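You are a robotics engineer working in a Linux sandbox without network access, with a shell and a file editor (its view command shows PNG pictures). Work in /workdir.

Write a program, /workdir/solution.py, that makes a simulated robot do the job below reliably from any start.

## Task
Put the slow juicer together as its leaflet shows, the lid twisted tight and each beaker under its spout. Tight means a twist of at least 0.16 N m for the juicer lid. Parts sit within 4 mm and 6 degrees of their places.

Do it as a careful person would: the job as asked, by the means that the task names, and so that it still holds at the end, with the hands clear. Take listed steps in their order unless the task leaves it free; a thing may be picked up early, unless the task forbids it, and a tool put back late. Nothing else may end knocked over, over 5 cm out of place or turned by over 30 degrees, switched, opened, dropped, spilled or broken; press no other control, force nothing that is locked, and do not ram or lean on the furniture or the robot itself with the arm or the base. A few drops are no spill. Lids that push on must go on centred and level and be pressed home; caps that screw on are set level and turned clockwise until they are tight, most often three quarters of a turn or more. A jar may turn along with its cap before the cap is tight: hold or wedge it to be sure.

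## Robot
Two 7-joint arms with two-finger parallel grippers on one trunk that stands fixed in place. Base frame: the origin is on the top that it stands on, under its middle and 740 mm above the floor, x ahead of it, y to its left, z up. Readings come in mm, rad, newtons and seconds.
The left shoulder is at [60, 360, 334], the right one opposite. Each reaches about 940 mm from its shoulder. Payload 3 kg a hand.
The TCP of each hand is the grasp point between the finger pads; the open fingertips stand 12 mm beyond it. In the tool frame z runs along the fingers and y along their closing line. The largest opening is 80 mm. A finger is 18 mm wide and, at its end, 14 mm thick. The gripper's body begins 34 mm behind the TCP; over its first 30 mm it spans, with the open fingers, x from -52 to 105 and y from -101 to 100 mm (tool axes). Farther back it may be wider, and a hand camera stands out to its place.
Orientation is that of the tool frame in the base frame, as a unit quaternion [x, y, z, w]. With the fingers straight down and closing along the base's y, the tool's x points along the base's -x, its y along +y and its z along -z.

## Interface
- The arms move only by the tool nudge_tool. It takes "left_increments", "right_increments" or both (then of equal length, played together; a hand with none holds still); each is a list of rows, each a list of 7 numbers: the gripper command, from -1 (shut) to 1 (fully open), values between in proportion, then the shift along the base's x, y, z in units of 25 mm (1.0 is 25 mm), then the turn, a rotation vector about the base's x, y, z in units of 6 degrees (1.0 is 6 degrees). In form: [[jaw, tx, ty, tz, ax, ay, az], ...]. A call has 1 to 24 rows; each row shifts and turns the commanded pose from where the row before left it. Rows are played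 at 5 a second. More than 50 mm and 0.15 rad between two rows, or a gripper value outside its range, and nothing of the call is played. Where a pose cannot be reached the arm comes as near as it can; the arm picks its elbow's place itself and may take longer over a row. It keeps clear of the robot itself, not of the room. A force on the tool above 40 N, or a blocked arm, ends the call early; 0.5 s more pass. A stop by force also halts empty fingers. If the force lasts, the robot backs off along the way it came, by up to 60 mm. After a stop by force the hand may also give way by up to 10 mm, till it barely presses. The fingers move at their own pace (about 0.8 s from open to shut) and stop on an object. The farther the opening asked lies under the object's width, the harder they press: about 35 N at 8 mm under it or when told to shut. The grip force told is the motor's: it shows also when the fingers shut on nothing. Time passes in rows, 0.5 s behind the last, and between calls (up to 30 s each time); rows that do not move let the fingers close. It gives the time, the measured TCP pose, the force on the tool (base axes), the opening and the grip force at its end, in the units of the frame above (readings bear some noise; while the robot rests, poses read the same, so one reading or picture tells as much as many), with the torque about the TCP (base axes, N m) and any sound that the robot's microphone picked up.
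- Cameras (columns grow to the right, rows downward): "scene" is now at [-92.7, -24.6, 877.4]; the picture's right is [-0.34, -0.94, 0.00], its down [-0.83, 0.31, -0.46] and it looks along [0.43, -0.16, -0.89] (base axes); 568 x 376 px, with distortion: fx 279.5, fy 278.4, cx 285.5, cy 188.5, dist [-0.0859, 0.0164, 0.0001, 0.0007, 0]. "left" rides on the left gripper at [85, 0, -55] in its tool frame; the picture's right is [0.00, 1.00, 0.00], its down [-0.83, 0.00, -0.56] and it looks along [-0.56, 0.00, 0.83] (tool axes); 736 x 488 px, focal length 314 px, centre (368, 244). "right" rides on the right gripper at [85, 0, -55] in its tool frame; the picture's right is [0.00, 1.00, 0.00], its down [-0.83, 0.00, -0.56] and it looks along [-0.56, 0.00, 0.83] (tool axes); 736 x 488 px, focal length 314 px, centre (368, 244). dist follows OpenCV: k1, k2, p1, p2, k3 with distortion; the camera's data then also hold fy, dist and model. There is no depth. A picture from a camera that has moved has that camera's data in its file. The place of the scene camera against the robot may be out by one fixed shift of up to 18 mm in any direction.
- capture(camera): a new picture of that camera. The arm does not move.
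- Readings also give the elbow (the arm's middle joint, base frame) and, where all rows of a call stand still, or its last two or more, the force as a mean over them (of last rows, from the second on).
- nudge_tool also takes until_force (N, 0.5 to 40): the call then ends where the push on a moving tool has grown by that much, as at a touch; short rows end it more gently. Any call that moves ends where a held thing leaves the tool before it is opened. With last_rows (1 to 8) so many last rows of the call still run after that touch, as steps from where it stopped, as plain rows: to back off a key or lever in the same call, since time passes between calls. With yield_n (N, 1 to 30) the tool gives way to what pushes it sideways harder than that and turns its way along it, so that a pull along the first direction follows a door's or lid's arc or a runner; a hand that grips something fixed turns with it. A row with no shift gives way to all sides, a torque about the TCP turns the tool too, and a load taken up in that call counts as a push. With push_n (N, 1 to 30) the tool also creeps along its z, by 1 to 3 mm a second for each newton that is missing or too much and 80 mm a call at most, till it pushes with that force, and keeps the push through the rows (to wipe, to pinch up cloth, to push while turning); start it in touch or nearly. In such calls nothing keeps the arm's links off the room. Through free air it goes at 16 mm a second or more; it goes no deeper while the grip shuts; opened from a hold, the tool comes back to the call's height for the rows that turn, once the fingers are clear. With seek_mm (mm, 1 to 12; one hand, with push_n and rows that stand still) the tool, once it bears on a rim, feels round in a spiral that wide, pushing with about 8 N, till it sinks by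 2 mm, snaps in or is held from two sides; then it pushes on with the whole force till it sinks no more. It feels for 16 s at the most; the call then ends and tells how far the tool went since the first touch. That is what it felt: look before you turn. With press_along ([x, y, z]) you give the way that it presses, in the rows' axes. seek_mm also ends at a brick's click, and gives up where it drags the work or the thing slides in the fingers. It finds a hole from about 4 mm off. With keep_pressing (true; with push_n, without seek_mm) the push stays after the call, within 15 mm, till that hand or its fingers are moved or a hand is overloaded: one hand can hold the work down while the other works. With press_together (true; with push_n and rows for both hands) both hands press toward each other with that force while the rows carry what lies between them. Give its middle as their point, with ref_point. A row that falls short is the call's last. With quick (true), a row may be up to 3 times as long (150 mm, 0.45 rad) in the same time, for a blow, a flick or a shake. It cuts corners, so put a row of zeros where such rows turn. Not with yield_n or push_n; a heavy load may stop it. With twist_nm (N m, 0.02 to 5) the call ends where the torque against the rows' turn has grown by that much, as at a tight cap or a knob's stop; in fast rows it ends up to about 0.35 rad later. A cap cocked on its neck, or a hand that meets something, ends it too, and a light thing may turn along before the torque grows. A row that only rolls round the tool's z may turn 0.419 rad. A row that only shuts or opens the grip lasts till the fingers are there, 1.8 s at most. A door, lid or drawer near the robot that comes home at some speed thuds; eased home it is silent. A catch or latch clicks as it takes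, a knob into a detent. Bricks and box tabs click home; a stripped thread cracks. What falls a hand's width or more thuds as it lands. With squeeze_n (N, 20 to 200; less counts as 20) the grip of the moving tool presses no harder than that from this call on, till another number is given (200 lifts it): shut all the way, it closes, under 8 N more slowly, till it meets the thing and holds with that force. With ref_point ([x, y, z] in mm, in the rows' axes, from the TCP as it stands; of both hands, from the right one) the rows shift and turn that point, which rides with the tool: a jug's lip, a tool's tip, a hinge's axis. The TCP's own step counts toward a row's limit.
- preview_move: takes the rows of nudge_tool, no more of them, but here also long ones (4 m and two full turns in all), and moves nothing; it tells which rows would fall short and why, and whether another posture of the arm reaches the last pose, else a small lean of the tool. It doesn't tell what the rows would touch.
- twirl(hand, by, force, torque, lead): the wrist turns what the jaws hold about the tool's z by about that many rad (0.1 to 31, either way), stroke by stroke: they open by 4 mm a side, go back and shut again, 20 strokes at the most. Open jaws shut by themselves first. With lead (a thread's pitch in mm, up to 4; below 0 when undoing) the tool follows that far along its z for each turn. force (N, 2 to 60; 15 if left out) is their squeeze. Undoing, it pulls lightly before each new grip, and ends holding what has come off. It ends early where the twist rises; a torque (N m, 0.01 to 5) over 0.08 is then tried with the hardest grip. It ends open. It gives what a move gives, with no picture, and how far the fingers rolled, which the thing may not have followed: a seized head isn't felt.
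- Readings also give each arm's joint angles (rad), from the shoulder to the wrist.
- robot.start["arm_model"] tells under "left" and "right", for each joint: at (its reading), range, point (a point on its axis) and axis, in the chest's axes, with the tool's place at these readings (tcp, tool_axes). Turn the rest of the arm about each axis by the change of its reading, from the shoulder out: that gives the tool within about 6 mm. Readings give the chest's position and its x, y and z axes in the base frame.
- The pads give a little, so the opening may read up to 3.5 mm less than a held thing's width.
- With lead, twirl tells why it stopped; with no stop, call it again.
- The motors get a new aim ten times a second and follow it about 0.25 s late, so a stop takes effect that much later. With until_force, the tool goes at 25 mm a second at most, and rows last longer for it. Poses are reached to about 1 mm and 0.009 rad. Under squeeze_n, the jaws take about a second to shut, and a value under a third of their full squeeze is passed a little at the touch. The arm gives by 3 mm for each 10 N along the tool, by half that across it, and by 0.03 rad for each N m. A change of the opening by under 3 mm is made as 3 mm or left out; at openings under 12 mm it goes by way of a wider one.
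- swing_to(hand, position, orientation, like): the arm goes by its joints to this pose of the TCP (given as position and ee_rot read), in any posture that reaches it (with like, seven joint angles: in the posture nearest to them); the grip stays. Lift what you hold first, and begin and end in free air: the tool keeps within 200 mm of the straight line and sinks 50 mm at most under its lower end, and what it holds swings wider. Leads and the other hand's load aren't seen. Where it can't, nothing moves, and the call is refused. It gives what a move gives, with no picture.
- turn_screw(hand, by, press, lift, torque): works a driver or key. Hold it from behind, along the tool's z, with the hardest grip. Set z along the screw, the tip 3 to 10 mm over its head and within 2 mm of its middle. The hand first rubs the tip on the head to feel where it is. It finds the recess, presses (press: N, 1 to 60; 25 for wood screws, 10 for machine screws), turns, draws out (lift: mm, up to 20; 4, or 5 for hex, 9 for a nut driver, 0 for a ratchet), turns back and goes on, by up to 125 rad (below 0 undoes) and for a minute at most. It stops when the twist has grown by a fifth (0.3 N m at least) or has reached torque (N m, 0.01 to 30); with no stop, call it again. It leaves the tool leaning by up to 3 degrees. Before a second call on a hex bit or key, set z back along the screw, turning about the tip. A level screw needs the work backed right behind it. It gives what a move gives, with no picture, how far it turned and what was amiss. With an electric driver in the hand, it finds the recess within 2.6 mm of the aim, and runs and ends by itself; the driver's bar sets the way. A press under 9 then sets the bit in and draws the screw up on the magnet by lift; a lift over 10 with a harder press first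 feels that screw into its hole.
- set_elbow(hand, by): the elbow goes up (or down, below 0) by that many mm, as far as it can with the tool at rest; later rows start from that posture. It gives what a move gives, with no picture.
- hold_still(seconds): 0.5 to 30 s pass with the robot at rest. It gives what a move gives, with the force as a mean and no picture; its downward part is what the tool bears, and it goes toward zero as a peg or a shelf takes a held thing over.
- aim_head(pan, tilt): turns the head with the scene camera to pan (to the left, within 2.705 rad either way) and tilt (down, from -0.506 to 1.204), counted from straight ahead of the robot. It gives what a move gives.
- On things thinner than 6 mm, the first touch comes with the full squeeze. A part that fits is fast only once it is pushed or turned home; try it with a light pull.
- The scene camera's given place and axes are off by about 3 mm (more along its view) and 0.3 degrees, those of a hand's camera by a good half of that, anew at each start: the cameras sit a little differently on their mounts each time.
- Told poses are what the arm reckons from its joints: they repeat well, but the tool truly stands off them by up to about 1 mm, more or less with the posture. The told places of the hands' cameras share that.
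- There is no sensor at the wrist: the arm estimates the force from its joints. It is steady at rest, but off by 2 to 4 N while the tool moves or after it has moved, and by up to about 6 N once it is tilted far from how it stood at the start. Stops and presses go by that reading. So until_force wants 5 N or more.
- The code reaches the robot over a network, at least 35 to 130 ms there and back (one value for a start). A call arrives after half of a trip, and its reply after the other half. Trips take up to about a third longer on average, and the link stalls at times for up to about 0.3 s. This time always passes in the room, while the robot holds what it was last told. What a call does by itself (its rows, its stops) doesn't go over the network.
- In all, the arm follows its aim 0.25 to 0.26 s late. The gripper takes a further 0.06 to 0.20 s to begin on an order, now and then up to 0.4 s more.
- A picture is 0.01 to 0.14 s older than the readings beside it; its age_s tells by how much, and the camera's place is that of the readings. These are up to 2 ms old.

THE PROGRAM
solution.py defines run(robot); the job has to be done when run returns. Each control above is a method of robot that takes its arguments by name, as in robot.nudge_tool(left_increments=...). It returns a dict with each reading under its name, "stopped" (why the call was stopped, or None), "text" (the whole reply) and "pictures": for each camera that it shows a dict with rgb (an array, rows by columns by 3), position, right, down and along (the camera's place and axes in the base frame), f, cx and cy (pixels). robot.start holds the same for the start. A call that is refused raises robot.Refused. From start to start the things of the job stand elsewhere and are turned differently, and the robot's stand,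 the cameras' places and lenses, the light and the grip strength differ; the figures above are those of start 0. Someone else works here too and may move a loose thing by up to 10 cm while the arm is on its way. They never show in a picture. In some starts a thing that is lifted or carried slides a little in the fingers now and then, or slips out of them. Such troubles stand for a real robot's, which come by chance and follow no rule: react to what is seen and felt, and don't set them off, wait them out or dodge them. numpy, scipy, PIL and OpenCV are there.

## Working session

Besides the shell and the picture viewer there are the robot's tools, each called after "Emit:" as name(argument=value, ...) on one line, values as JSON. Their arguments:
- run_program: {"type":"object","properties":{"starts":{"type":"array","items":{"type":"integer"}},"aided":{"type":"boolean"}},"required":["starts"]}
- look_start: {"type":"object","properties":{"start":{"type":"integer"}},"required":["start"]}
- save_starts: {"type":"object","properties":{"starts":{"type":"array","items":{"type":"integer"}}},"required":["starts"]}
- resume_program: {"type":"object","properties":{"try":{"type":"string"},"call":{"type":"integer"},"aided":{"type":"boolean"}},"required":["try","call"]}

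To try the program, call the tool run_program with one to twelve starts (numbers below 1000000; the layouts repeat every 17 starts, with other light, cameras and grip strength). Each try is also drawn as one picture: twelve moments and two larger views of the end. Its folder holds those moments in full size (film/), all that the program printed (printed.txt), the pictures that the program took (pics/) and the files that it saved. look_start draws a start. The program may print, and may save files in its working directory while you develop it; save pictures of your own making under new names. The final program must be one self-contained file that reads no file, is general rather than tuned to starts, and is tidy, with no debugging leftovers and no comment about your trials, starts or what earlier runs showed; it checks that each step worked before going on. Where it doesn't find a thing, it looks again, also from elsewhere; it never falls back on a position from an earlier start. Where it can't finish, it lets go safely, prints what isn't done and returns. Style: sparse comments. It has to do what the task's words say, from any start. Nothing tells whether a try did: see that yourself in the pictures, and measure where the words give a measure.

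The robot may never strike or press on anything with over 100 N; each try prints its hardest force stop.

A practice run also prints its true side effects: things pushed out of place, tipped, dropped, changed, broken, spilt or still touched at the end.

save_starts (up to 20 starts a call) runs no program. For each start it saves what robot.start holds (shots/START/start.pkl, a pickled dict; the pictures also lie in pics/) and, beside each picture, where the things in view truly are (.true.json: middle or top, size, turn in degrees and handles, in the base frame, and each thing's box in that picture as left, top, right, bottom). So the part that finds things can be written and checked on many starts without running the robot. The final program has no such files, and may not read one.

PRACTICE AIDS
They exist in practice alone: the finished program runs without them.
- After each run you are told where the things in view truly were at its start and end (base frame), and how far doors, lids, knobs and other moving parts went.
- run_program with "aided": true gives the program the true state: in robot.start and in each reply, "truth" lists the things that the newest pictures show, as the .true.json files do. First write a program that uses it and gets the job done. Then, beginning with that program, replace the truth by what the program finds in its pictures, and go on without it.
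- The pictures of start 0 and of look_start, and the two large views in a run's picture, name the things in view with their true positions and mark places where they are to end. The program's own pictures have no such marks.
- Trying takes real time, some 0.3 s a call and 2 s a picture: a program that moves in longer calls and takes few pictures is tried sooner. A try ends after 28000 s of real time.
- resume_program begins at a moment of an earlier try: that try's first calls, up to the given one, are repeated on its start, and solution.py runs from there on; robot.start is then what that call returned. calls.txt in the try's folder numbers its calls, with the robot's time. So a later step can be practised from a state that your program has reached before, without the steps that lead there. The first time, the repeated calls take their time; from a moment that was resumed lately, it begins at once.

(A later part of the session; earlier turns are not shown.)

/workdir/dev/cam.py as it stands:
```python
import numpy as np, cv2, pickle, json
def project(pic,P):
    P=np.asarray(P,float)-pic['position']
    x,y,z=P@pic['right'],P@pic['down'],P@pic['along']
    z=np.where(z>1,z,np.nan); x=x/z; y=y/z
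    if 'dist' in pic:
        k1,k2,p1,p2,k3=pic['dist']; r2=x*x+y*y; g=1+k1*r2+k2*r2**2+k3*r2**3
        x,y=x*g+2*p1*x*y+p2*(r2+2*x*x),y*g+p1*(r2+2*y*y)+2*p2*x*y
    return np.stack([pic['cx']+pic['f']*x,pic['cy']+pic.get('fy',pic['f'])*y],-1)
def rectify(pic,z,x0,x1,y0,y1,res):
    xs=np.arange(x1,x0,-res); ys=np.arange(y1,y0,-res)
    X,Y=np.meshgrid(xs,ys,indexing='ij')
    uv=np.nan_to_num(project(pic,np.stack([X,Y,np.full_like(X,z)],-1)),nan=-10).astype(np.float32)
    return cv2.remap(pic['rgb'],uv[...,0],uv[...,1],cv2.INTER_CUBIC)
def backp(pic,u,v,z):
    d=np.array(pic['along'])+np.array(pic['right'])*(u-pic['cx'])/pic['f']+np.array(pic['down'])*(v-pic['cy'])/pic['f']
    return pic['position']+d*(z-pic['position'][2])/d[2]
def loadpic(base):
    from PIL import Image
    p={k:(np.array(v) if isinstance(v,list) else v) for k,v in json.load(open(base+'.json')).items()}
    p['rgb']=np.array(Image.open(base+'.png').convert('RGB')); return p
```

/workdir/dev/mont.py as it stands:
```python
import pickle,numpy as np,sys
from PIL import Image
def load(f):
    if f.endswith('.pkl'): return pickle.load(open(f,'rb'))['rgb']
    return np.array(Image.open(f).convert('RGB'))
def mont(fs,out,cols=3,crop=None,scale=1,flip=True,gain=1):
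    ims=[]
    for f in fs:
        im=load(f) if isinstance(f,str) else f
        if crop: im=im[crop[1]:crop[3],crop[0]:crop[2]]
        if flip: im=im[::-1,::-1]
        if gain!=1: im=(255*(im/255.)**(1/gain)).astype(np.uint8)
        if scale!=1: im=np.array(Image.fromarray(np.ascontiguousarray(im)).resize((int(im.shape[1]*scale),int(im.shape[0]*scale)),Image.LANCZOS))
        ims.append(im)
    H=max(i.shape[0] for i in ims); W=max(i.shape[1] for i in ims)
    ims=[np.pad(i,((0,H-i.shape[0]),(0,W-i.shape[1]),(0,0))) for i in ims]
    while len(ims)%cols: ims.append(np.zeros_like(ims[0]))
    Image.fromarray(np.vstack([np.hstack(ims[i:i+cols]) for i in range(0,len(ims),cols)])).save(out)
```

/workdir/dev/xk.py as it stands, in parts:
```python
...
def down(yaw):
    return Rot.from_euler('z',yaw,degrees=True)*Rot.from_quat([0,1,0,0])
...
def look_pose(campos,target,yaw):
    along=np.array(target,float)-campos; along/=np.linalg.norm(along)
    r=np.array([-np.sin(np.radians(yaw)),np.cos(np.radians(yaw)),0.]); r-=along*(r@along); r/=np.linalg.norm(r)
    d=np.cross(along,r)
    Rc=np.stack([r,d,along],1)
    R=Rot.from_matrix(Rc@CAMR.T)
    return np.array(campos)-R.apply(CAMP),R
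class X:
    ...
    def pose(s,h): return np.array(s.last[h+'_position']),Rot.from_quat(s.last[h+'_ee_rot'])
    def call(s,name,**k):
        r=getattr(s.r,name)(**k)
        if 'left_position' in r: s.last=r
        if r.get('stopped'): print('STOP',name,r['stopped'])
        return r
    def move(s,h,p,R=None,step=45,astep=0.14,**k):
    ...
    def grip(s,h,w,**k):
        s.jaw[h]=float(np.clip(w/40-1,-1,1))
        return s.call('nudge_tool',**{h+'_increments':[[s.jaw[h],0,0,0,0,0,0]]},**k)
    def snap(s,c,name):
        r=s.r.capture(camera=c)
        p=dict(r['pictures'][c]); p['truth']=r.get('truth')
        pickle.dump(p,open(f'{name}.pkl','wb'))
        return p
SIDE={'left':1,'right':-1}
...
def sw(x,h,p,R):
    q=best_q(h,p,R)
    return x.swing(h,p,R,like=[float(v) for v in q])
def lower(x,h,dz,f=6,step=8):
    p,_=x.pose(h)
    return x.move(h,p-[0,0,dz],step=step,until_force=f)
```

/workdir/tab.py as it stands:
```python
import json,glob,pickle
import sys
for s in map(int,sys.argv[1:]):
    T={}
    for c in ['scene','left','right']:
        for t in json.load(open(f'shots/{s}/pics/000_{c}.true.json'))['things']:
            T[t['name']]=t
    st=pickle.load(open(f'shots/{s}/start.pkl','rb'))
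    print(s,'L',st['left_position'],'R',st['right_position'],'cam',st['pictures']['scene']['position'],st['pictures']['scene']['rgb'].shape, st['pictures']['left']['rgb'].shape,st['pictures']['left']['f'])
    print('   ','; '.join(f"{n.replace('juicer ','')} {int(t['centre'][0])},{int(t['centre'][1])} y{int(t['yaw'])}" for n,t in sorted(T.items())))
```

View /workdir/pics/a.png

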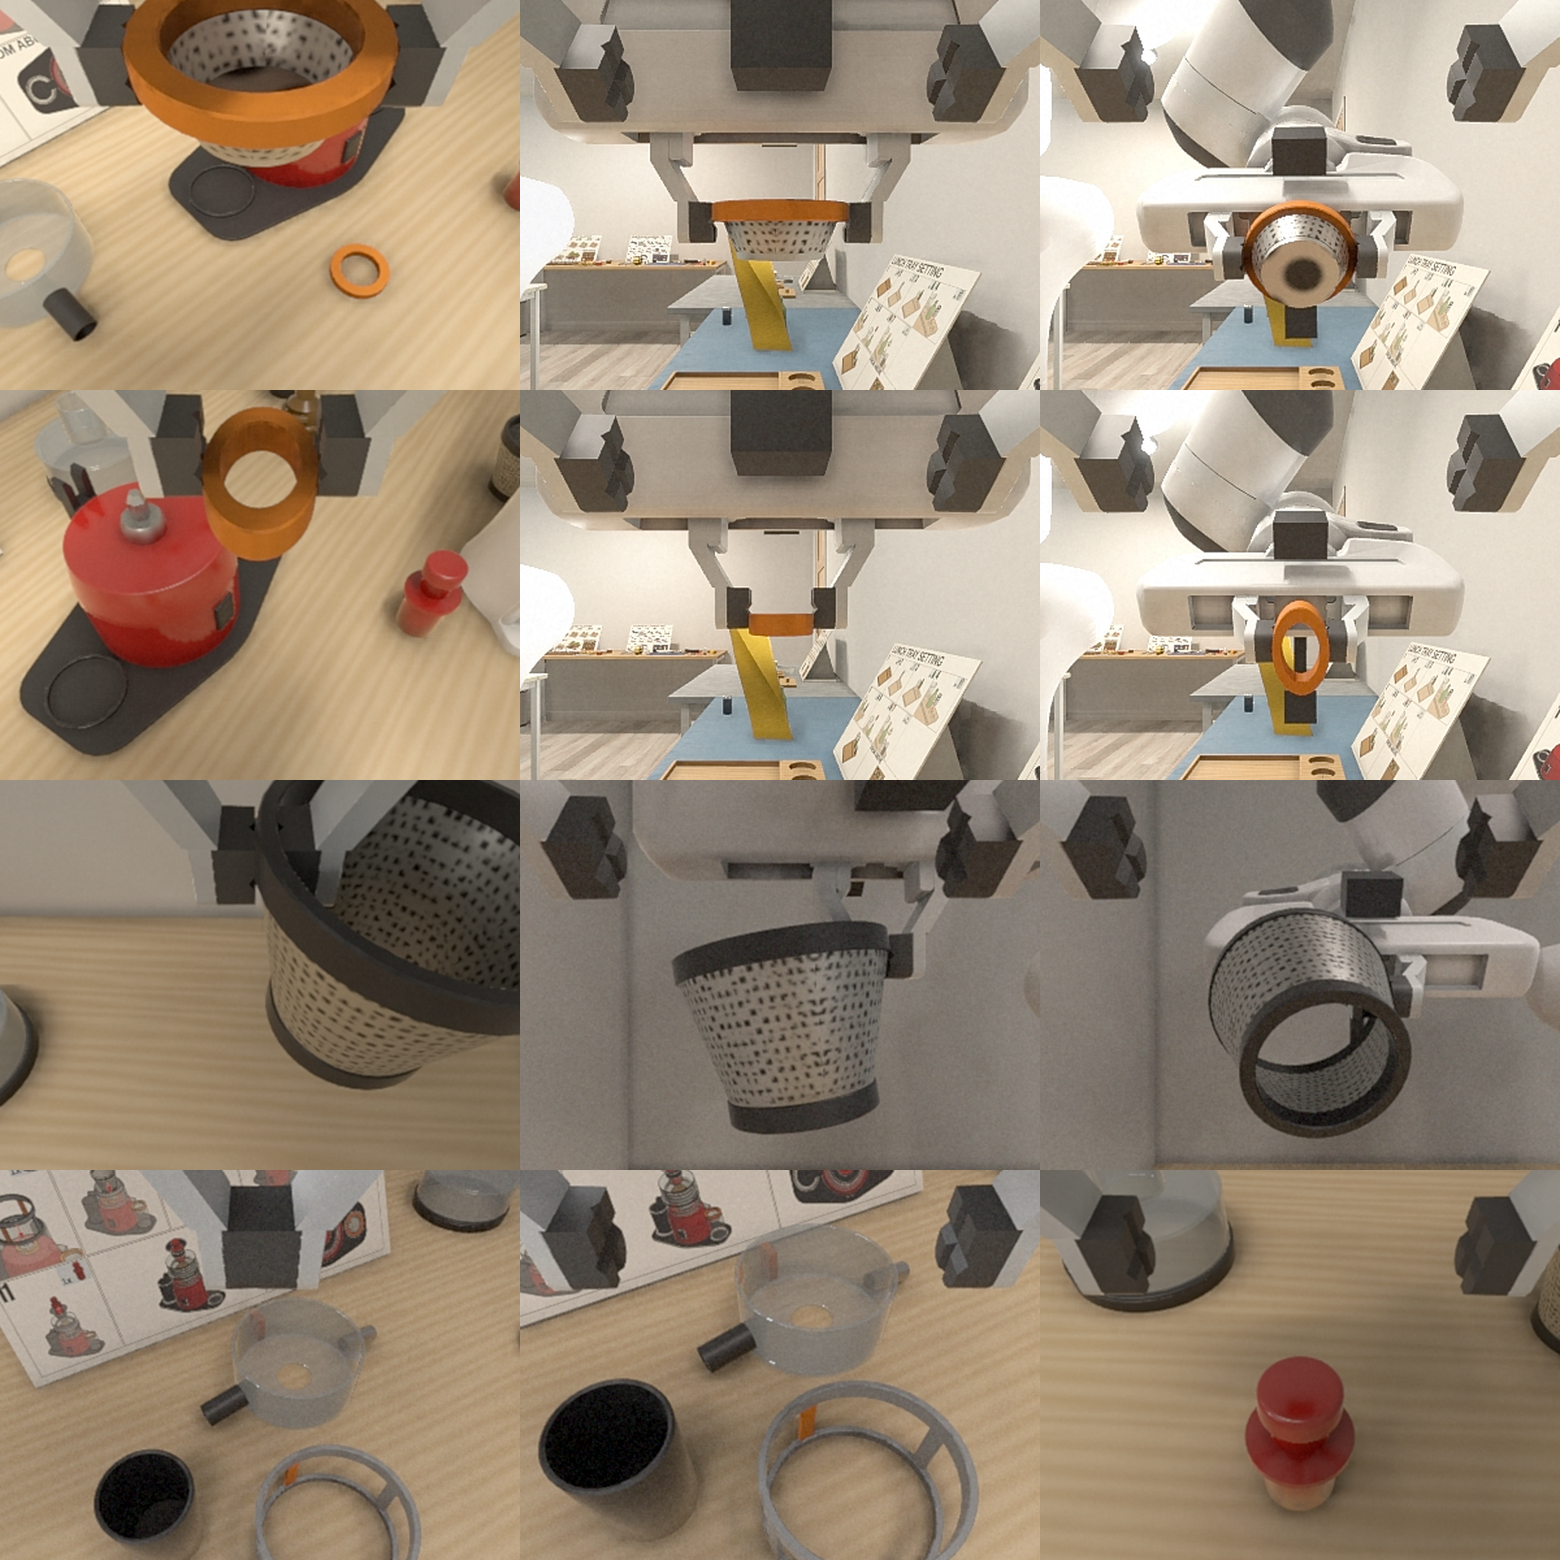

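```bash
cd /workdir; cat > dev/side.py <<'E'
import sys; sys.path.insert(0,'dev')
from cam import *
from mont import *
from scipy.spatial.transform import Rotation as Rot
def sideview(f,h,off,zg,half=70,zr=(-10,110),res=0.25):
    p=pickle.load(open(f+'.pkl','rb')); st=pickle.load(open(f+'_st.pkl','rb'))
    R=Rot.from_quat(st[h+'_ee_rot']); T=np.array(st[h+'_position'])
    o=T-R.apply([0,off,0])-[0,0,zg]
    u=np.arange(-half,half,res); z=np.arange(zr[1],zr[0],-res)
    Z,U=np.meshgrid(z,u,indexing='ij')
    P=o+U[...,None]*np.array([1,0,0])+Z[...,None]*np.array([0,0,1.])
    uv=project(p,P).astype(np.float32)
    im=cv2.remap(p['rgb'],uv[...,0],uv[...,1],cv2.INTER_CUBIC)
    im=(255*(im/255.)**0.7).astype(np.uint8)
    for a in range(-half,half,10):
        for b in range(zr[0],zr[1],10):
            cv2.circle(im,(int((a+half)/res),int((zr[1]-b)/res)),2 if a==0 or b==0 else 1,(0,0,255),-1)
    print(f,'cam rel',p['position']-o)
    return im
d='runs/008_start7/';e='runs/008_start3/'
mont([sideview(d+'auger_side','right',0,72),sideview(d+'juicer lid_side','right',0,75),sideview(d+'foam strainer_side','left',0,18),sideview(d+'juice beaker_side','left',0,62),sideview(e+'sieve cone_side','right',43,62),sideview(d+'juicing bowl_far','left',56,40)],'pics/a.png',flip=False)
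E
python3 dev/side.py
```

```text
runs/008_start7/auger_side cam rel [ -0.4 175.5  37.3]
runs/008_start7/juicer lid_side cam rel [  0.  174.9  46.8]
runs/008_start7/foam strainer_side cam rel [  -0.2 -175.4   11.8]
runs/008_start7/juice beaker_side cam rel [   0.4 -175.2   38. ]
runs/008_start3/sieve cone_side cam rel [ -0.69978524 175.63922277  36.32155447]
runs/008_start7/juicing bowl_far cam rel [-2.80083745e-04 -2.59941529e+02  2.54209044e+01]
```

View /workdir/pics/a.png

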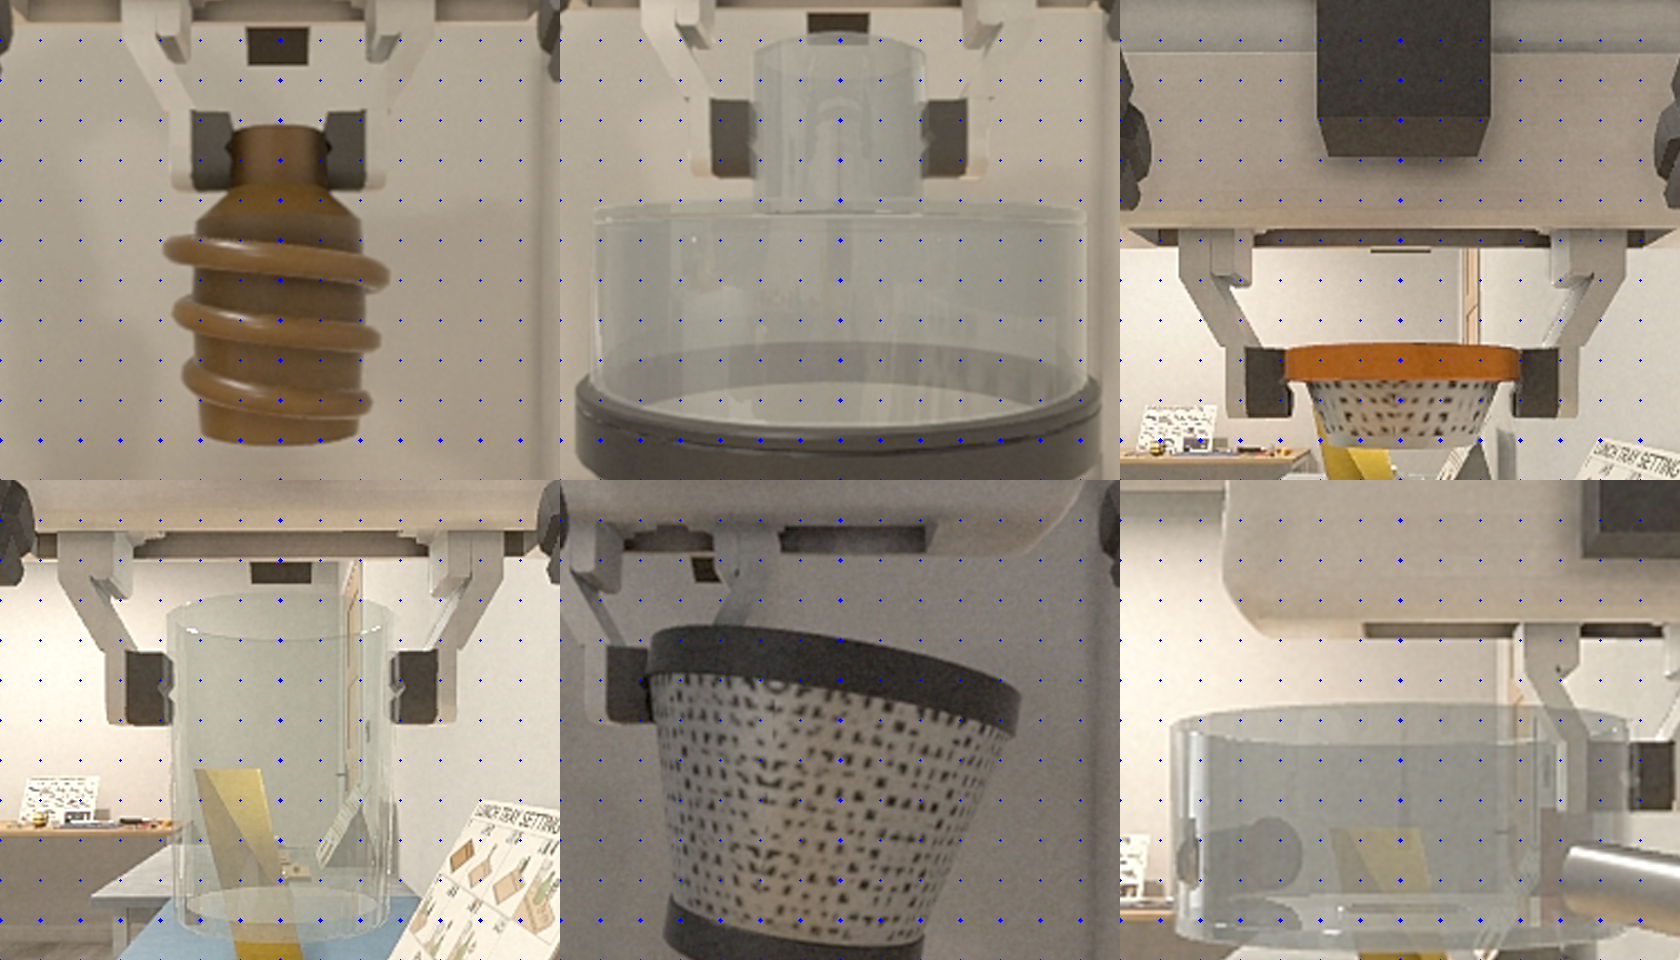

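```bash
cd /workdir; cat > dev/rz.py <<'E'
import sys; sys.path.insert(0,'dev')
from cam import *
from mont import *
from scipy import ndimage as ndi
def grads(p):
    g=cv2.GaussianBlur(np.sqrt(p['rgb'].astype(np.float32)),(0,0),0.7)
    return cv2.Sobel(g,cv2.CV_32F,1,0)/8,cv2.Sobel(g,cv2.CV_32F,0,1)/8
def rzmap(pics,c,rs,zs):
    a=np.linspace(0,2*np.pi,72,endpoint=False); out=[]
    for p in pics:
        gx,gy=grads(p)
        Z,Rr,A=np.meshgrid(zs,rs,a,indexing='ij')
        uv=project(p,np.stack([c[0]+Rr*np.cos(A),c[1]+Rr*np.sin(A),Z],-1)).astype(np.float32)
        t=np.roll(uv,1,2)-np.roll(uv,-1,2); t/=np.linalg.norm(t,axis=-1,keepdims=True)
        m=uv.reshape(-1,72,2)
        X=np.concatenate([cv2.remap(gx,m[i:i+30000,:,0],m[i:i+30000,:,1],cv2.INTER_LINEAR) for i in range(0,len(m),30000)]).reshape(*Z.shape,3)
        Y=np.concatenate([cv2.remap(gy,m[i:i+30000,:,0],m[i:i+30000,:,1],cv2.INTER_LINEAR) for i in range(0,len(m),30000)]).reshape(*Z.shape,3)
        n=np.linalg.norm(X*t[...,1:]-Y*t[...,:1],axis=-1); tt=np.linalg.norm(X*t[...,:1]+Y*t[...,1:],axis=-1)
        out.append(((n-tt)/(n+tt+0.15)).mean(-1))
    return np.mean(out,0)
if __name__=='__main__':
  d='runs/004_start8/'
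  from scipy.optimize import minimize
  for n,c,R,H,k in [('juicer_base',(372,-85),75,140,3),('juicing_bowl',(421,196),65,60,3),('juicer_lid',(565,-260),70,100,3),('sieve_cone',(172,-59),50,80,3),('wiper_cage',(169,231),60,65,3),('juice_beaker',(378,430),35,85,3),('pulp_beaker',(477,399),35,85,3),('foam_strainer',(225,379),35,30,3),('hopper',(501,-437),45,45,3),('shaft_seal',(295,119),30,15,3)]:
    pics=[pickle.load(open(d+f'{n}{i}.pkl','rb')) for i in range(k)]
    rs=np.arange(4,R,0.5); zs=np.arange(-3,H,1.)
    best=None
    for dx in (np.arange(-8,9,2) if n in('juicer_base','juicing_bowl') else (-1,0,1)):
        for dy in (np.arange(-4,5,2) if n in('juicer_base','juicing_bowl') else (-1,0,1)):
            v=rzmap(pics[:1],(c[0]+dx,c[1]+dy),rs,np.array([H*0.75])).max()
            if best is None or v>best[0]: best=(v,dx,dy)
    cc=(c[0]+best[1],c[1]+best[2])
    M=rzmap(pics,cc,rs,zs)
    pk=np.argwhere((M==ndi.maximum_filter(M,(9,5)))&(M>0.2))
    pk=sorted(pk,key=lambda t:-M[tuple(t)])[:9]
    res=[]
    for i,j in pk:
        o=minimize(lambda v:-rzmap(pics,v[:2],v[2:3],v[3:4])[0,0],[*cc,rs[j],zs[i]],method='Nelder-Mead',options=dict(initial_simplex=np.array([*cc,rs[j],zs[i]])+np.vstack([np.zeros(4),np.eye(4)*0.7]),xatol=0.05,fatol=1e-3))
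        res.append(f'({o.x[0]-c[0]:.1f},{o.x[1]-c[1]:.1f}) r{o.x[2]:.1f} z{o.x[3]:.1f} s{-o.fun:.2f}')
    print(n,' | '.join(res))
E
python3 dev/rz.py
```

```text
juicer_base (0.1,-1.0) r58.9 z98.4 s0.71 | (0.1,-0.6) r14.2 z111.4 s0.63 | (-0.0,-0.4) r6.3 z128.2 s0.48 | (0.2,-0.8) r3.4 z133.4 s0.58 | (0.2,-0.3) r65.9 z71.8 s0.45 | (-0.4,-0.0) r5.8 z112.5 s0.44 | (-0.1,-0.6) r12.5 z123.3 s0.46 | (0.2,-0.5) r3.7 z123.4 s0.47 | (0.7,-0.3) r4.1 z108.7 s0.43
juicing_bowl (-7.7,0.0) r58.5 z50.6 s0.61 | (-7.8,0.3) r56.0 z50.0 s0.58 | (-7.6,-0.0) r16.9 z2.9 s0.55 | (-7.4,0.0) r56.2 z3.4 s0.52 | (-8.3,0.2) r48.9 z14.2 s0.22
juicer_lid (0.3,-0.9) r57.3 z51.5 s0.67 | (-0.1,-0.6) r18.3 z52.8 s0.61 | (-0.6,-0.9) r18.4 z92.3 s0.53 | (0.2,-0.9) r54.8 z14.8 s0.44 | (-1.8,-0.9) r58.9 z9.4 s0.35 | (0.0,-2.0) r61.5 z14.9 s0.31 | (-4.0,-1.0) r17.3 z97.1 s0.41 | (-1.3,-0.5) r18.0 z80.2 s0.28 | (-1.2,-1.5) r63.2 z2.9 s0.27
sieve_cone (0.5,-0.5) r44.3 z68.6 s0.81 | (0.4,-0.2) r40.1 z68.9 s0.69 | (1.0,-0.5) r26.5 z-2.4 s0.64 | (1.0,-0.8) r26.7 z11.0 s0.67 | (1.4,0.0) r44.0 z56.2 s0.48 | (0.7,-0.2) r34.9 z77.4 s0.38 | (1.2,-0.1) r47.0 z43.2 s0.38 | (1.0,-0.1) r49.5 z36.1 s0.33 | (1.3,-0.2) r34.0 z-2.5 s0.33
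wiper_cage (0.2,1.0) r50.2 z4.1 s0.70 | (0.1,1.2) r49.4 z58.0 s0.67 | (-0.1,1.0) r52.2 z60.2 s0.64 | (0.0,0.7) r50.1 z45.2 s0.63 | (-0.2,1.0) r45.5 z14.7 s0.55 | (-0.7,1.2) r44.9 z25.1 s0.53 | (-0.5,0.7) r45.3 z1.3 s0.47 | (-0.1,0.8) r51.7 z10.5 s0.46 | (0.1,0.7) r42.4 z14.7 s0.44
juice_beaker (-0.2,0.6) r24.9 z3.9 s0.49 | (-0.2,1.0) r30.1 z77.1 s0.48 | (0.0,0.5) r28.8 z78.6 s0.44 | (-0.7,0.6) r22.4 z23.8 s0.35 | (0.4,-0.0) r19.7 z12.7 s0.24 | (0.1,-0.1) r30.5 z60.0 s0.21
pulp_beaker (2.2,-0.6) r28.6 z80.2 s0.74 | (0.9,-0.6) r30.7 z62.7 s0.42 | (1.2,-0.8) r31.9 z57.1 s0.39 | (1.2,-0.4) r23.1 z65.2 s0.22
foam_strainer (0.4,1.4) r22.8 z23.3 s0.78 | (0.1,1.2) r30.5 z24.2 s0.76 | (0.1,1.2) r17.3 z3.9 s0.50 | (1.2,1.3) r36.7 z-9.1 s0.46 | (-0.2,1.2) r27.4 z-3.1 s0.39 | (-0.3,-0.3) r28.7 z4.7 s0.40 | (-0.0,1.8) r30.1 z8.1 s0.36 | (-0.4,1.0) r15.1 z24.7 s0.30
hopper (-0.1,-0.7) r40.6 z36.4 s0.82 | (-0.2,-0.3) r18.5 z18.9 s0.69 | (-0.3,-0.7) r37.6 z36.6 s0.65 | (-0.1,-1.0) r24.5 z19.8 s0.53 | (0.0,-1.0) r19.8 z5.3 s0.46 | (0.1,-1.1) r26.3 z7.5 s0.43 | (-0.1,-1.3) r15.2 z12.1 s0.37 | (-0.5,-0.8) r23.1 z28.3 s0.39 | (0.9,-0.1) r11.8 z3.0 s0.36
shaft_seal (-0.0,1.3) r16.7 z10.0 s0.74 | (0.4,1.4) r25.1 z9.6 s0.72 | (0.3,0.6) r14.4 z4.8 s0.57 | (0.2,0.9) r13.2 z14.3 s0.42 | (0.1,0.5) r22.1 z2.3 s0.29
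```

```bash
cd /workdir; cat > dev/t2.py <<'E'
import sys; sys.path.insert(0,'dev')
from rz import *
from scipy.optimize import minimize
d='runs/004_start8/'
pics=[pickle.load(open(d+f'juicer_base{i}.pkl','rb')) for i in range(3)]
ims=[]
for z in (8,98,125):
  for p in pics:
    if z==8: x0,x1,y0,y1,res=272,472,-245,75,0.5
    else: x0,x1,y0,y1,res=360,460,-165,-5,0.25
    im=rectify(p,z,x0,x1,y0,y1,res); im=(255*(im/255.)**0.55).astype(np.uint8)
    for x in range(372-200,372+200,10):
        for y in range(-85-200,-85+200,10):
            cv2.circle(im,(int((y1-y)/res),int((x1-x)/res)),1 if (x-372)%50==0 and (y+85)%50==0 else 0,(0,255,255),-1)
    ims.append(im)
mont(ims,'pics/a.png',flip=False)
for y0,ps in ((-190,pics),(20,pics)):
  for r0 in (29,32):
   for z0 in (6,10):
    o=minimize(lambda v:-rzmap(ps,v[:2],v[2:3],v[3:4])[0,0],[372,y0,r0,z0],method='Nelder-Mead',options=dict(initial_simplex=np.array([372,y0,r0,z0])+np.vstack([np.zeros(4),np.eye(4)*1.5]),xatol=0.05,fatol=1e-3))
    print(o.x-[372,-85,0,0],o.fun)
E
python3 dev/t2.py
```

```text
[   0.45298321 -104.74481358   29.45329363    7.04481799] -0.38844552636146545
[  -0.16141211 -103.34787098   28.9284767    10.34839408] -0.410617858171463
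[   2.79150451 -102.26053317   30.58411131    3.88573164] -0.39301976561546326
[  -2.38209755 -104.15493452   32.59244342   11.7474791 ] -0.24561546742916107
[  0.26074808 101.22268172  29.4786511    9.85611025] -0.4458988606929779
[  0.21063948 101.16042499  29.42119494   9.96689954] -0.4456857144832611
[ -1.46904672 105.89235931  32.7009111    6.67786137] -0.22404350340366364
[-7.47529322e-02  1.05709880e+02  3.32342773e+01  8.38144022e+00] -0.2051883488893509
```

View /workdir/pics/a.png

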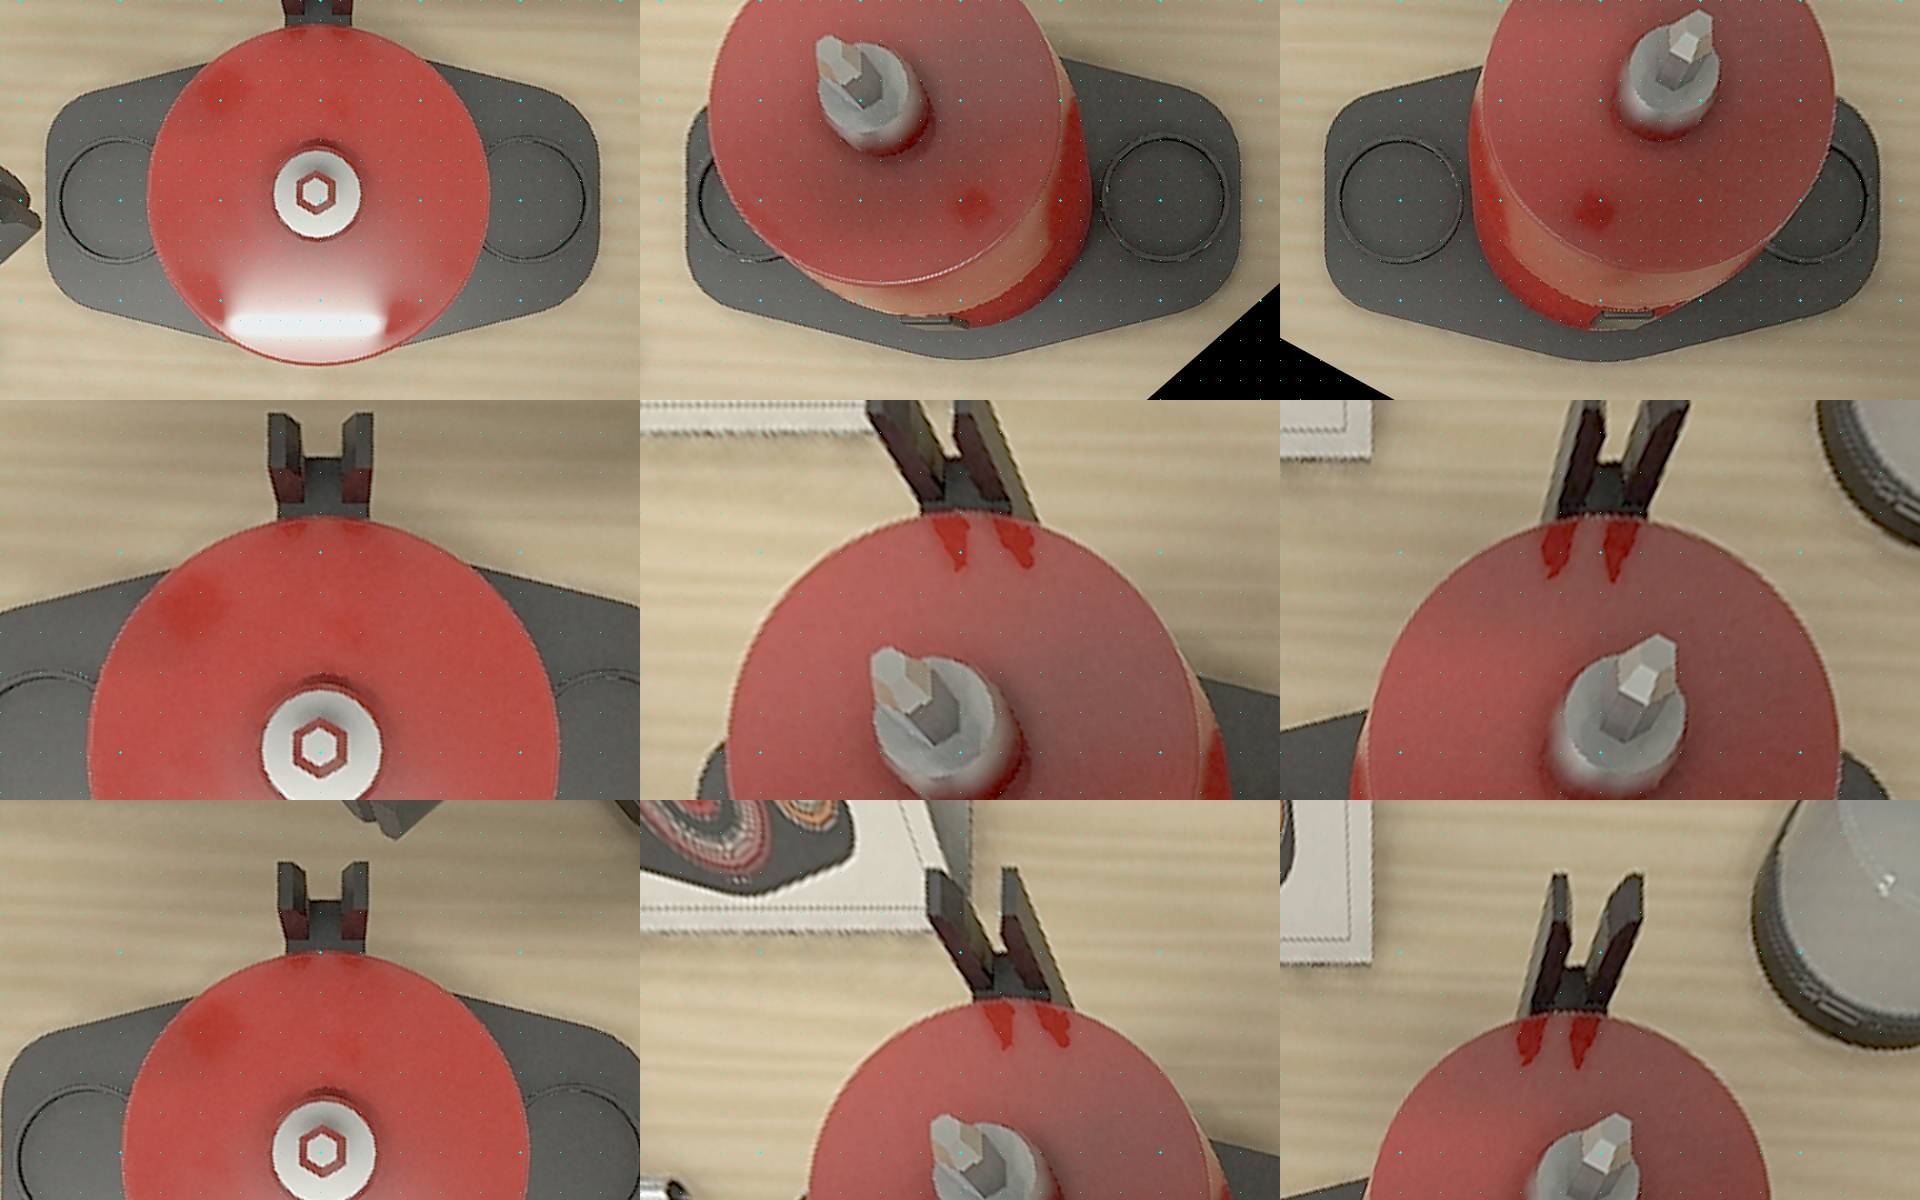

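```bash
cd /workdir; cat dev/xk.py > solution.py; cat >> solution.py <<'E'
def run(robot):
    np.set_printoptions(precision=2,suppress=True,linewidth=200)
    x=X(robot)
    T={t['name']:np.array(t['centre']) for t in robot.start['truth']}
    jobs=[('right','sieve cone',40,70,72,0),('right','hopper',0,20,20,0),('right','pusher',60,0,78,0),('left','wiper cage',56,80,58,-60),('left','shaft seal',70,46,14,-60)]
    for h in SIDE:
        p,_=x.pose(h); x.move(h,[450,330*SIDE[h],330])
    for h,n,w0,w1,z,yaw in jobs:
        o='left' if h=='right' else 'right'; s=SIDE[h]
        c=T[n]; R=down(yaw)
        g=np.array([c[0],c[1],z])
        x.move(o,[450,-330*s,330],down(0))
        sw(x,h,[g[0],g[1],200],R)
        x.grip(h,w0)
        x.move(h,[c[0],c[1],z+70]); x.snap(h,n+'_top')
        x.move(h,g+[0,0,25]); r=x.move(h,g,step=8,until_force=8); print(n,g,r[h+'_position'])
        x.snap(h,n+'_around')
        r=x.grip(h,w1,squeeze_n=25); print(n,r[h+'_opening'],r[h+'_grasp_force'],r[h+'_force'])
        x.move(h,[g[0],g[1],260]); r=x.call('hold_still',seconds=0.5); print(r[h+'_opening'],r[h+'_grasp_force'],r[h+'_force'])
        x.snap(h,n+'_held')
        S=np.array([420,100*s,330.]); Rh=down(-90*s)
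        sw(x,h,S,Rh)
        tg=S-[0,0,z-c[2]]
        def shot(t): x.snap(o,n+t); pickle.dump(x.last,open(n+t+'_st.pkl','wb'))
        p,Rv=look_pose(tg+[0,-260*s,0],tg,90*s)
        sw(x,o,p,Rv)
        x.move(o,p+[0,85*s,0]); shot('_side')
        x.move(o,p)
        x.move(h,S,down(0)); shot('_far'); x.move(h,S,Rh)
        x.move(h,S+[0,0,-20],Rot.from_euler('x',-65*s,degrees=True)*Rh); x.move(o,p+[0,50*s,0]); shot('_under'); x.move(o,p)
        x.move(h,S,Rh)
        sw(x,o,[450,-330*s,330],down(0))
        sw(x,h,[g[0],g[1],200],R)
        x.move(h,g+[0,0,20]); lower(x,h,21); x.grip(h,w0); x.move(h,[g[0],g[1],250]); x.grip(h,80)
E
python3 tab.py 11 15 12 4
```

```text
11 L [644.5, 121.3, 383.4] R [406.7, -343.2, 320.5] cam [-90.7 -16.7 877.1] (376, 568, 3) (488, 736, 3) 314.2
    auger 277,-498 y-153; foam strainer 296,242 y62; hopper 368,-696 y172; juice beaker 318,35 y-176; base 269,-146 y173; leaflet 630,10 y-89; lid 585,-401 y68; juicing bowl 440,90 y-90; pulp beaker 372,353 y58; pusher 384,-555 y-22; shaft seal 99,243 y-14; sieve cone 235,-340 y108; wiper cage 156,62 y57
15 L [521.5, 33.9, 374.4] R [477.9, -433.1, 368.5] cam [-92.4 -22.5 877. ] (376, 568, 3) (488, 736, 3) 314.2
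    auger 139,-158 y-73; foam strainer 166,102 y-179; hopper 606,-520 y73; juice beaker 451,267 y-1; base 411,-170 y-100; leaflet 636,85 y-90; lid 466,-467 y-180; juicing bowl 401,99 y-92; pulp beaker 349,260 y122; pusher 394,-682 y1; shaft seal 130,-53 y-174; sieve cone 290,-447 y-163; wiper cage 142,203 y87
12 L [634.7, 39.6, 380.4] R [512.1, -400.6, 301.4] cam [-94.  -19.9 875.2] (376, 568, 3) (488, 736, 3) 314.2
    auger 275,-476 y105; foam strainer 112,210 y-1; hopper 551,-589 y156; juice beaker 429,297 y-62; base 381,-190 y-97; leaflet 626,76 y-88; lid 409,-439 y162; juicing bowl 437,113 y-92; pulp beaker 317,355 y-62; pusher 256,-580 y94; shaft seal 217,-44 y10; sieve cone 164,-213 y-53; wiper cage 293,119 y-88
4 L [533.1, 286.1, 318.9] R [613.5, -258.8, 287.9] cam [-90.   -5.  876.2] (376, 568, 3) (488, 736, 3) 314.2
    auger 301,-399 y-106; foam strainer 310,442 y172; hopper 474,-546 y-109; juice beaker 462,340 y77; base 409,-72 y-97; leaflet 636,185 y-90; lid 430,-332 y106; juicing bowl 393,207 y176; pulp beaker 378,330 y-90; pusher 302,-318 y175; shaft seal 272,352 y-11; sieve cone 216,-100 y64; wiper cage 187,203 y67
```

Emit:
run_program(starts=[15], aided=true)

```text
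start 15: the program crashed; ended at 164 s after 99 calls; force stops 0; side effects: none; picture: runs/009_start15/film.png
truly, at the start (base frame, mm): juicer base middle [411.0, -170.0, 67.0], turned -100.0 degrees; juice beaker middle [451.0, 267.0, 38.0], turned -1.0 degrees; foam strainer middle [166.0, 102.0, 12.0], turned -179.0 degrees; pulp beaker middle [349.0, 260.0, 40.0], turned 122.0 degrees; shaft seal middle [130.0, -53.0, 5.0], turned -174.0 degrees; wiper cage middle [142.0, 203.0, 29.0], turned 87.0 degrees; pusher middle [394.0, -682.0, 41.0], turned 1.0 degrees; sieve cone middle [290.0, -447.0, 35.0], turned -163.0 degrees; auger middle [139.0, -158.0, 37.0], turned -73.0 degrees; juicing bowl middle [401.0, 99.0, 25.0], turned -92.0 degrees; hopper middle [606.0, -520.0, 18.0], turned 73.0 degrees; juicer lid middle [466.0, -467.0, 46.0], turned -180.0 degrees; juicer leaflet middle [636.0, 85.0, 133.0], turned -90.0 degrees
truly, at the end (base frame, mm): juicer base middle [411.0, -170.0, 67.0], turned -100.0 degrees; juice beaker middle [451.0, 267.0, 38.0], turned -1.0 degrees; foam strainer middle [166.0, 102.0, 12.0], turned -179.0 degrees; pulp beaker middle [349.0, 260.0, 40.0], turned 122.0 degrees; shaft seal middle [130.0, -53.0, 5.0], turned -174.0 degrees; wiper cage middle [142.0, 203.0, 29.0], turned 87.0 degrees; pusher middle [396.0, -681.0, 41.0], turned 1.0 degrees; sieve cone middle [290.0, -447.0, 35.0], turned -163.0 degrees; auger middle [139.0, -158.0, 37.0], turned -73.0 degrees; juicing bowl middle [401.0, 99.0, 25.0], turned -92.0 degrees; hopper middle [606.0, -521.0, 18.0], turned 71.0 degrees; juicer lid middle [466.0, -467.0, 46.0], turned -180.0 degrees; juicer leaflet middle [636.0, 85.0, 133.0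], turned -90.0 degrees
sieve cone [ 290. -447.   72.] [293.8, -448.5, 173.0]
sieve cone 69.9 0.0 [2.1, 1.6, 3.2]
69.9 0.0 [2.5, 1.6, 2.8]
hopper [ 606. -520.   20.] [606.1, -520.5, 20.0]
hopper 8.7 0.0 [4.6, 2.8, 0.3]
9.0 0.1 [1.5, 1.3, 0.6]
STOP nudge_tool stopped in row 3 (right hand): the force on the tool changed by as much as was asked; the commanded pose now lies on the row's line, as far along as the tool got
pusher [ 394. -682.   78.] [393.6, -681.3, 77.7]
pusher 29.2 24.3 [3.4, 5.3, 2.6]
29.2 23.8 [-0.2, 3.0, 1.4]
STOP nudge_tool stopped in row 3 (right hand): the force on the tool changed by as much as was asked; the commanded pose now lies on the row's line, as far along as the tool got
Traceback (most recent call last):
  File "solution.py", line 101, in run
    sw(x,h,[g[0],g[1],200],R)
    ~~^^^^^^^^^^^^^^^^^^^^^^^
  File "solution.py", line 85, in sw
    return x.swing(h,p,R,like=[float(v) for v in q])
                                                 ^
TypeError: 'NoneType' object is not iterable
```

```bash
cd /workdir; cat > dev/t3.py <<'E'
import sys; sys.path.insert(0,'dev')
exec(open('dev/side.py').read().split("d='runs")[0])
d='runs/009_start15/'
g=lambda f:(255*(load(d+f+'.pkl')[::-1,::-1][40:440,88:648]/255.)**0.7).astype(np.uint8)
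mont([sideview(d+'hopper_side','right',0,20),sideview(d+'pusher_side','right',0,78),sideview(d+'hopper_far','right',0,20,half=130,zr=(-10,230),res=0.5),g('hopper_under'),g('hopper_held'),g('pusher_held')],'pics/a.png',flip=False)
E
python3 dev/t3.py
```

```text
runs/009_start15/hopper_side cam rel [ -0.7 175.4  18.6]
runs/009_start15/pusher_side cam rel [ -0.6 175.5  43. ]
runs/009_start15/hopper_far cam rel [ -1.1 260.1  18.3]
```

View /workdir/pics/a.png

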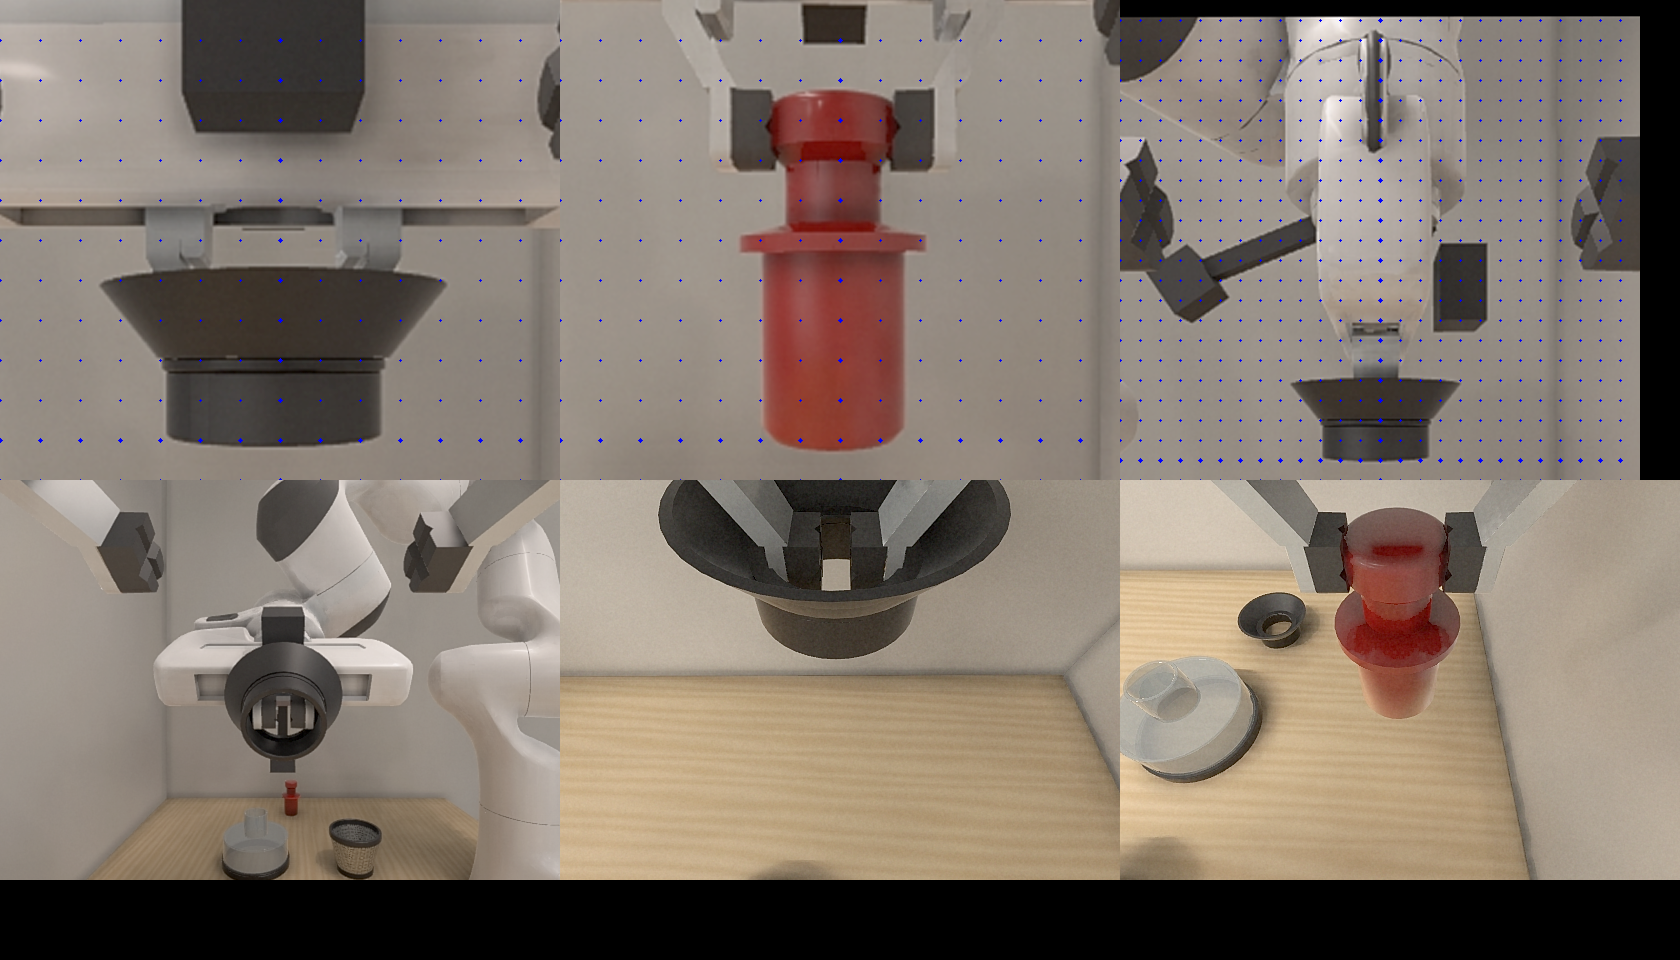

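```bash
cd /workdir; cat dev/xk.py > solution.py; cat >> solution.py <<'E'
def run(robot):
    np.set_printoptions(precision=2,suppress=True,linewidth=200)
    x=X(robot)
    for h in SIDE:
        p,_=x.pose(h); x.move(h,[450,330*SIDE[h],400]); sw(x,h,[350,360*SIDE[h],700],down(0))
    x.snap('scene','scene')
    for h in SIDE:
        s=SIDE[h]
        for i,(c,t,yaw) in enumerate([((380,300*s,520),(400,280*s,0),0),((420,300*s,450),(200,360*s,0),-150*s),((300,0,500),(350,0,0),-60*s),((400,300*s,500),(0,0,400),-130*s)]):
            p,R=look_pose(np.array(c,float),t,yaw)
            try: sw(x,h,p,R); x.snap(h,f'{h}{i}')
            except Exception as e: print(h,i,e)
        sw(x,h,[350,360*SIDE[h],700],down(0))
    h='left'
    def err(t,p,R):
        pp,RR=x.pose(h); print(t,pp-p,(RR*R.inv()).as_rotvec(degrees=True),x.last[h+'_force'],x.last[h+'_torque'],x.last['time'])
    for p,yaw in (((400,0,300),-40),((450,-150,280),-90),((300,50,250),-20)):
        p=np.array(p,float);R=down(yaw)
        sw(x,h,p,R); err('swing',p,R)
        x.call('hold_still',seconds=1); err('still',p,R)
        for k in range(3): x.move(h,p,R); err('fix',p,R)
        p=p-[0,0,50]
        x.move(h,p,R); err('down',p,R)
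        for k in range(3): x.move(h,p,R); err('fix',p,R)
        for k in range(3):
            p=p-[0,0,10]; x.call('nudge_tool',left_increments=[[1,0,0,-.2,0,0,0]]*2,until_force=8); err('slow',p,R)
E
```

```text
(no output)
```

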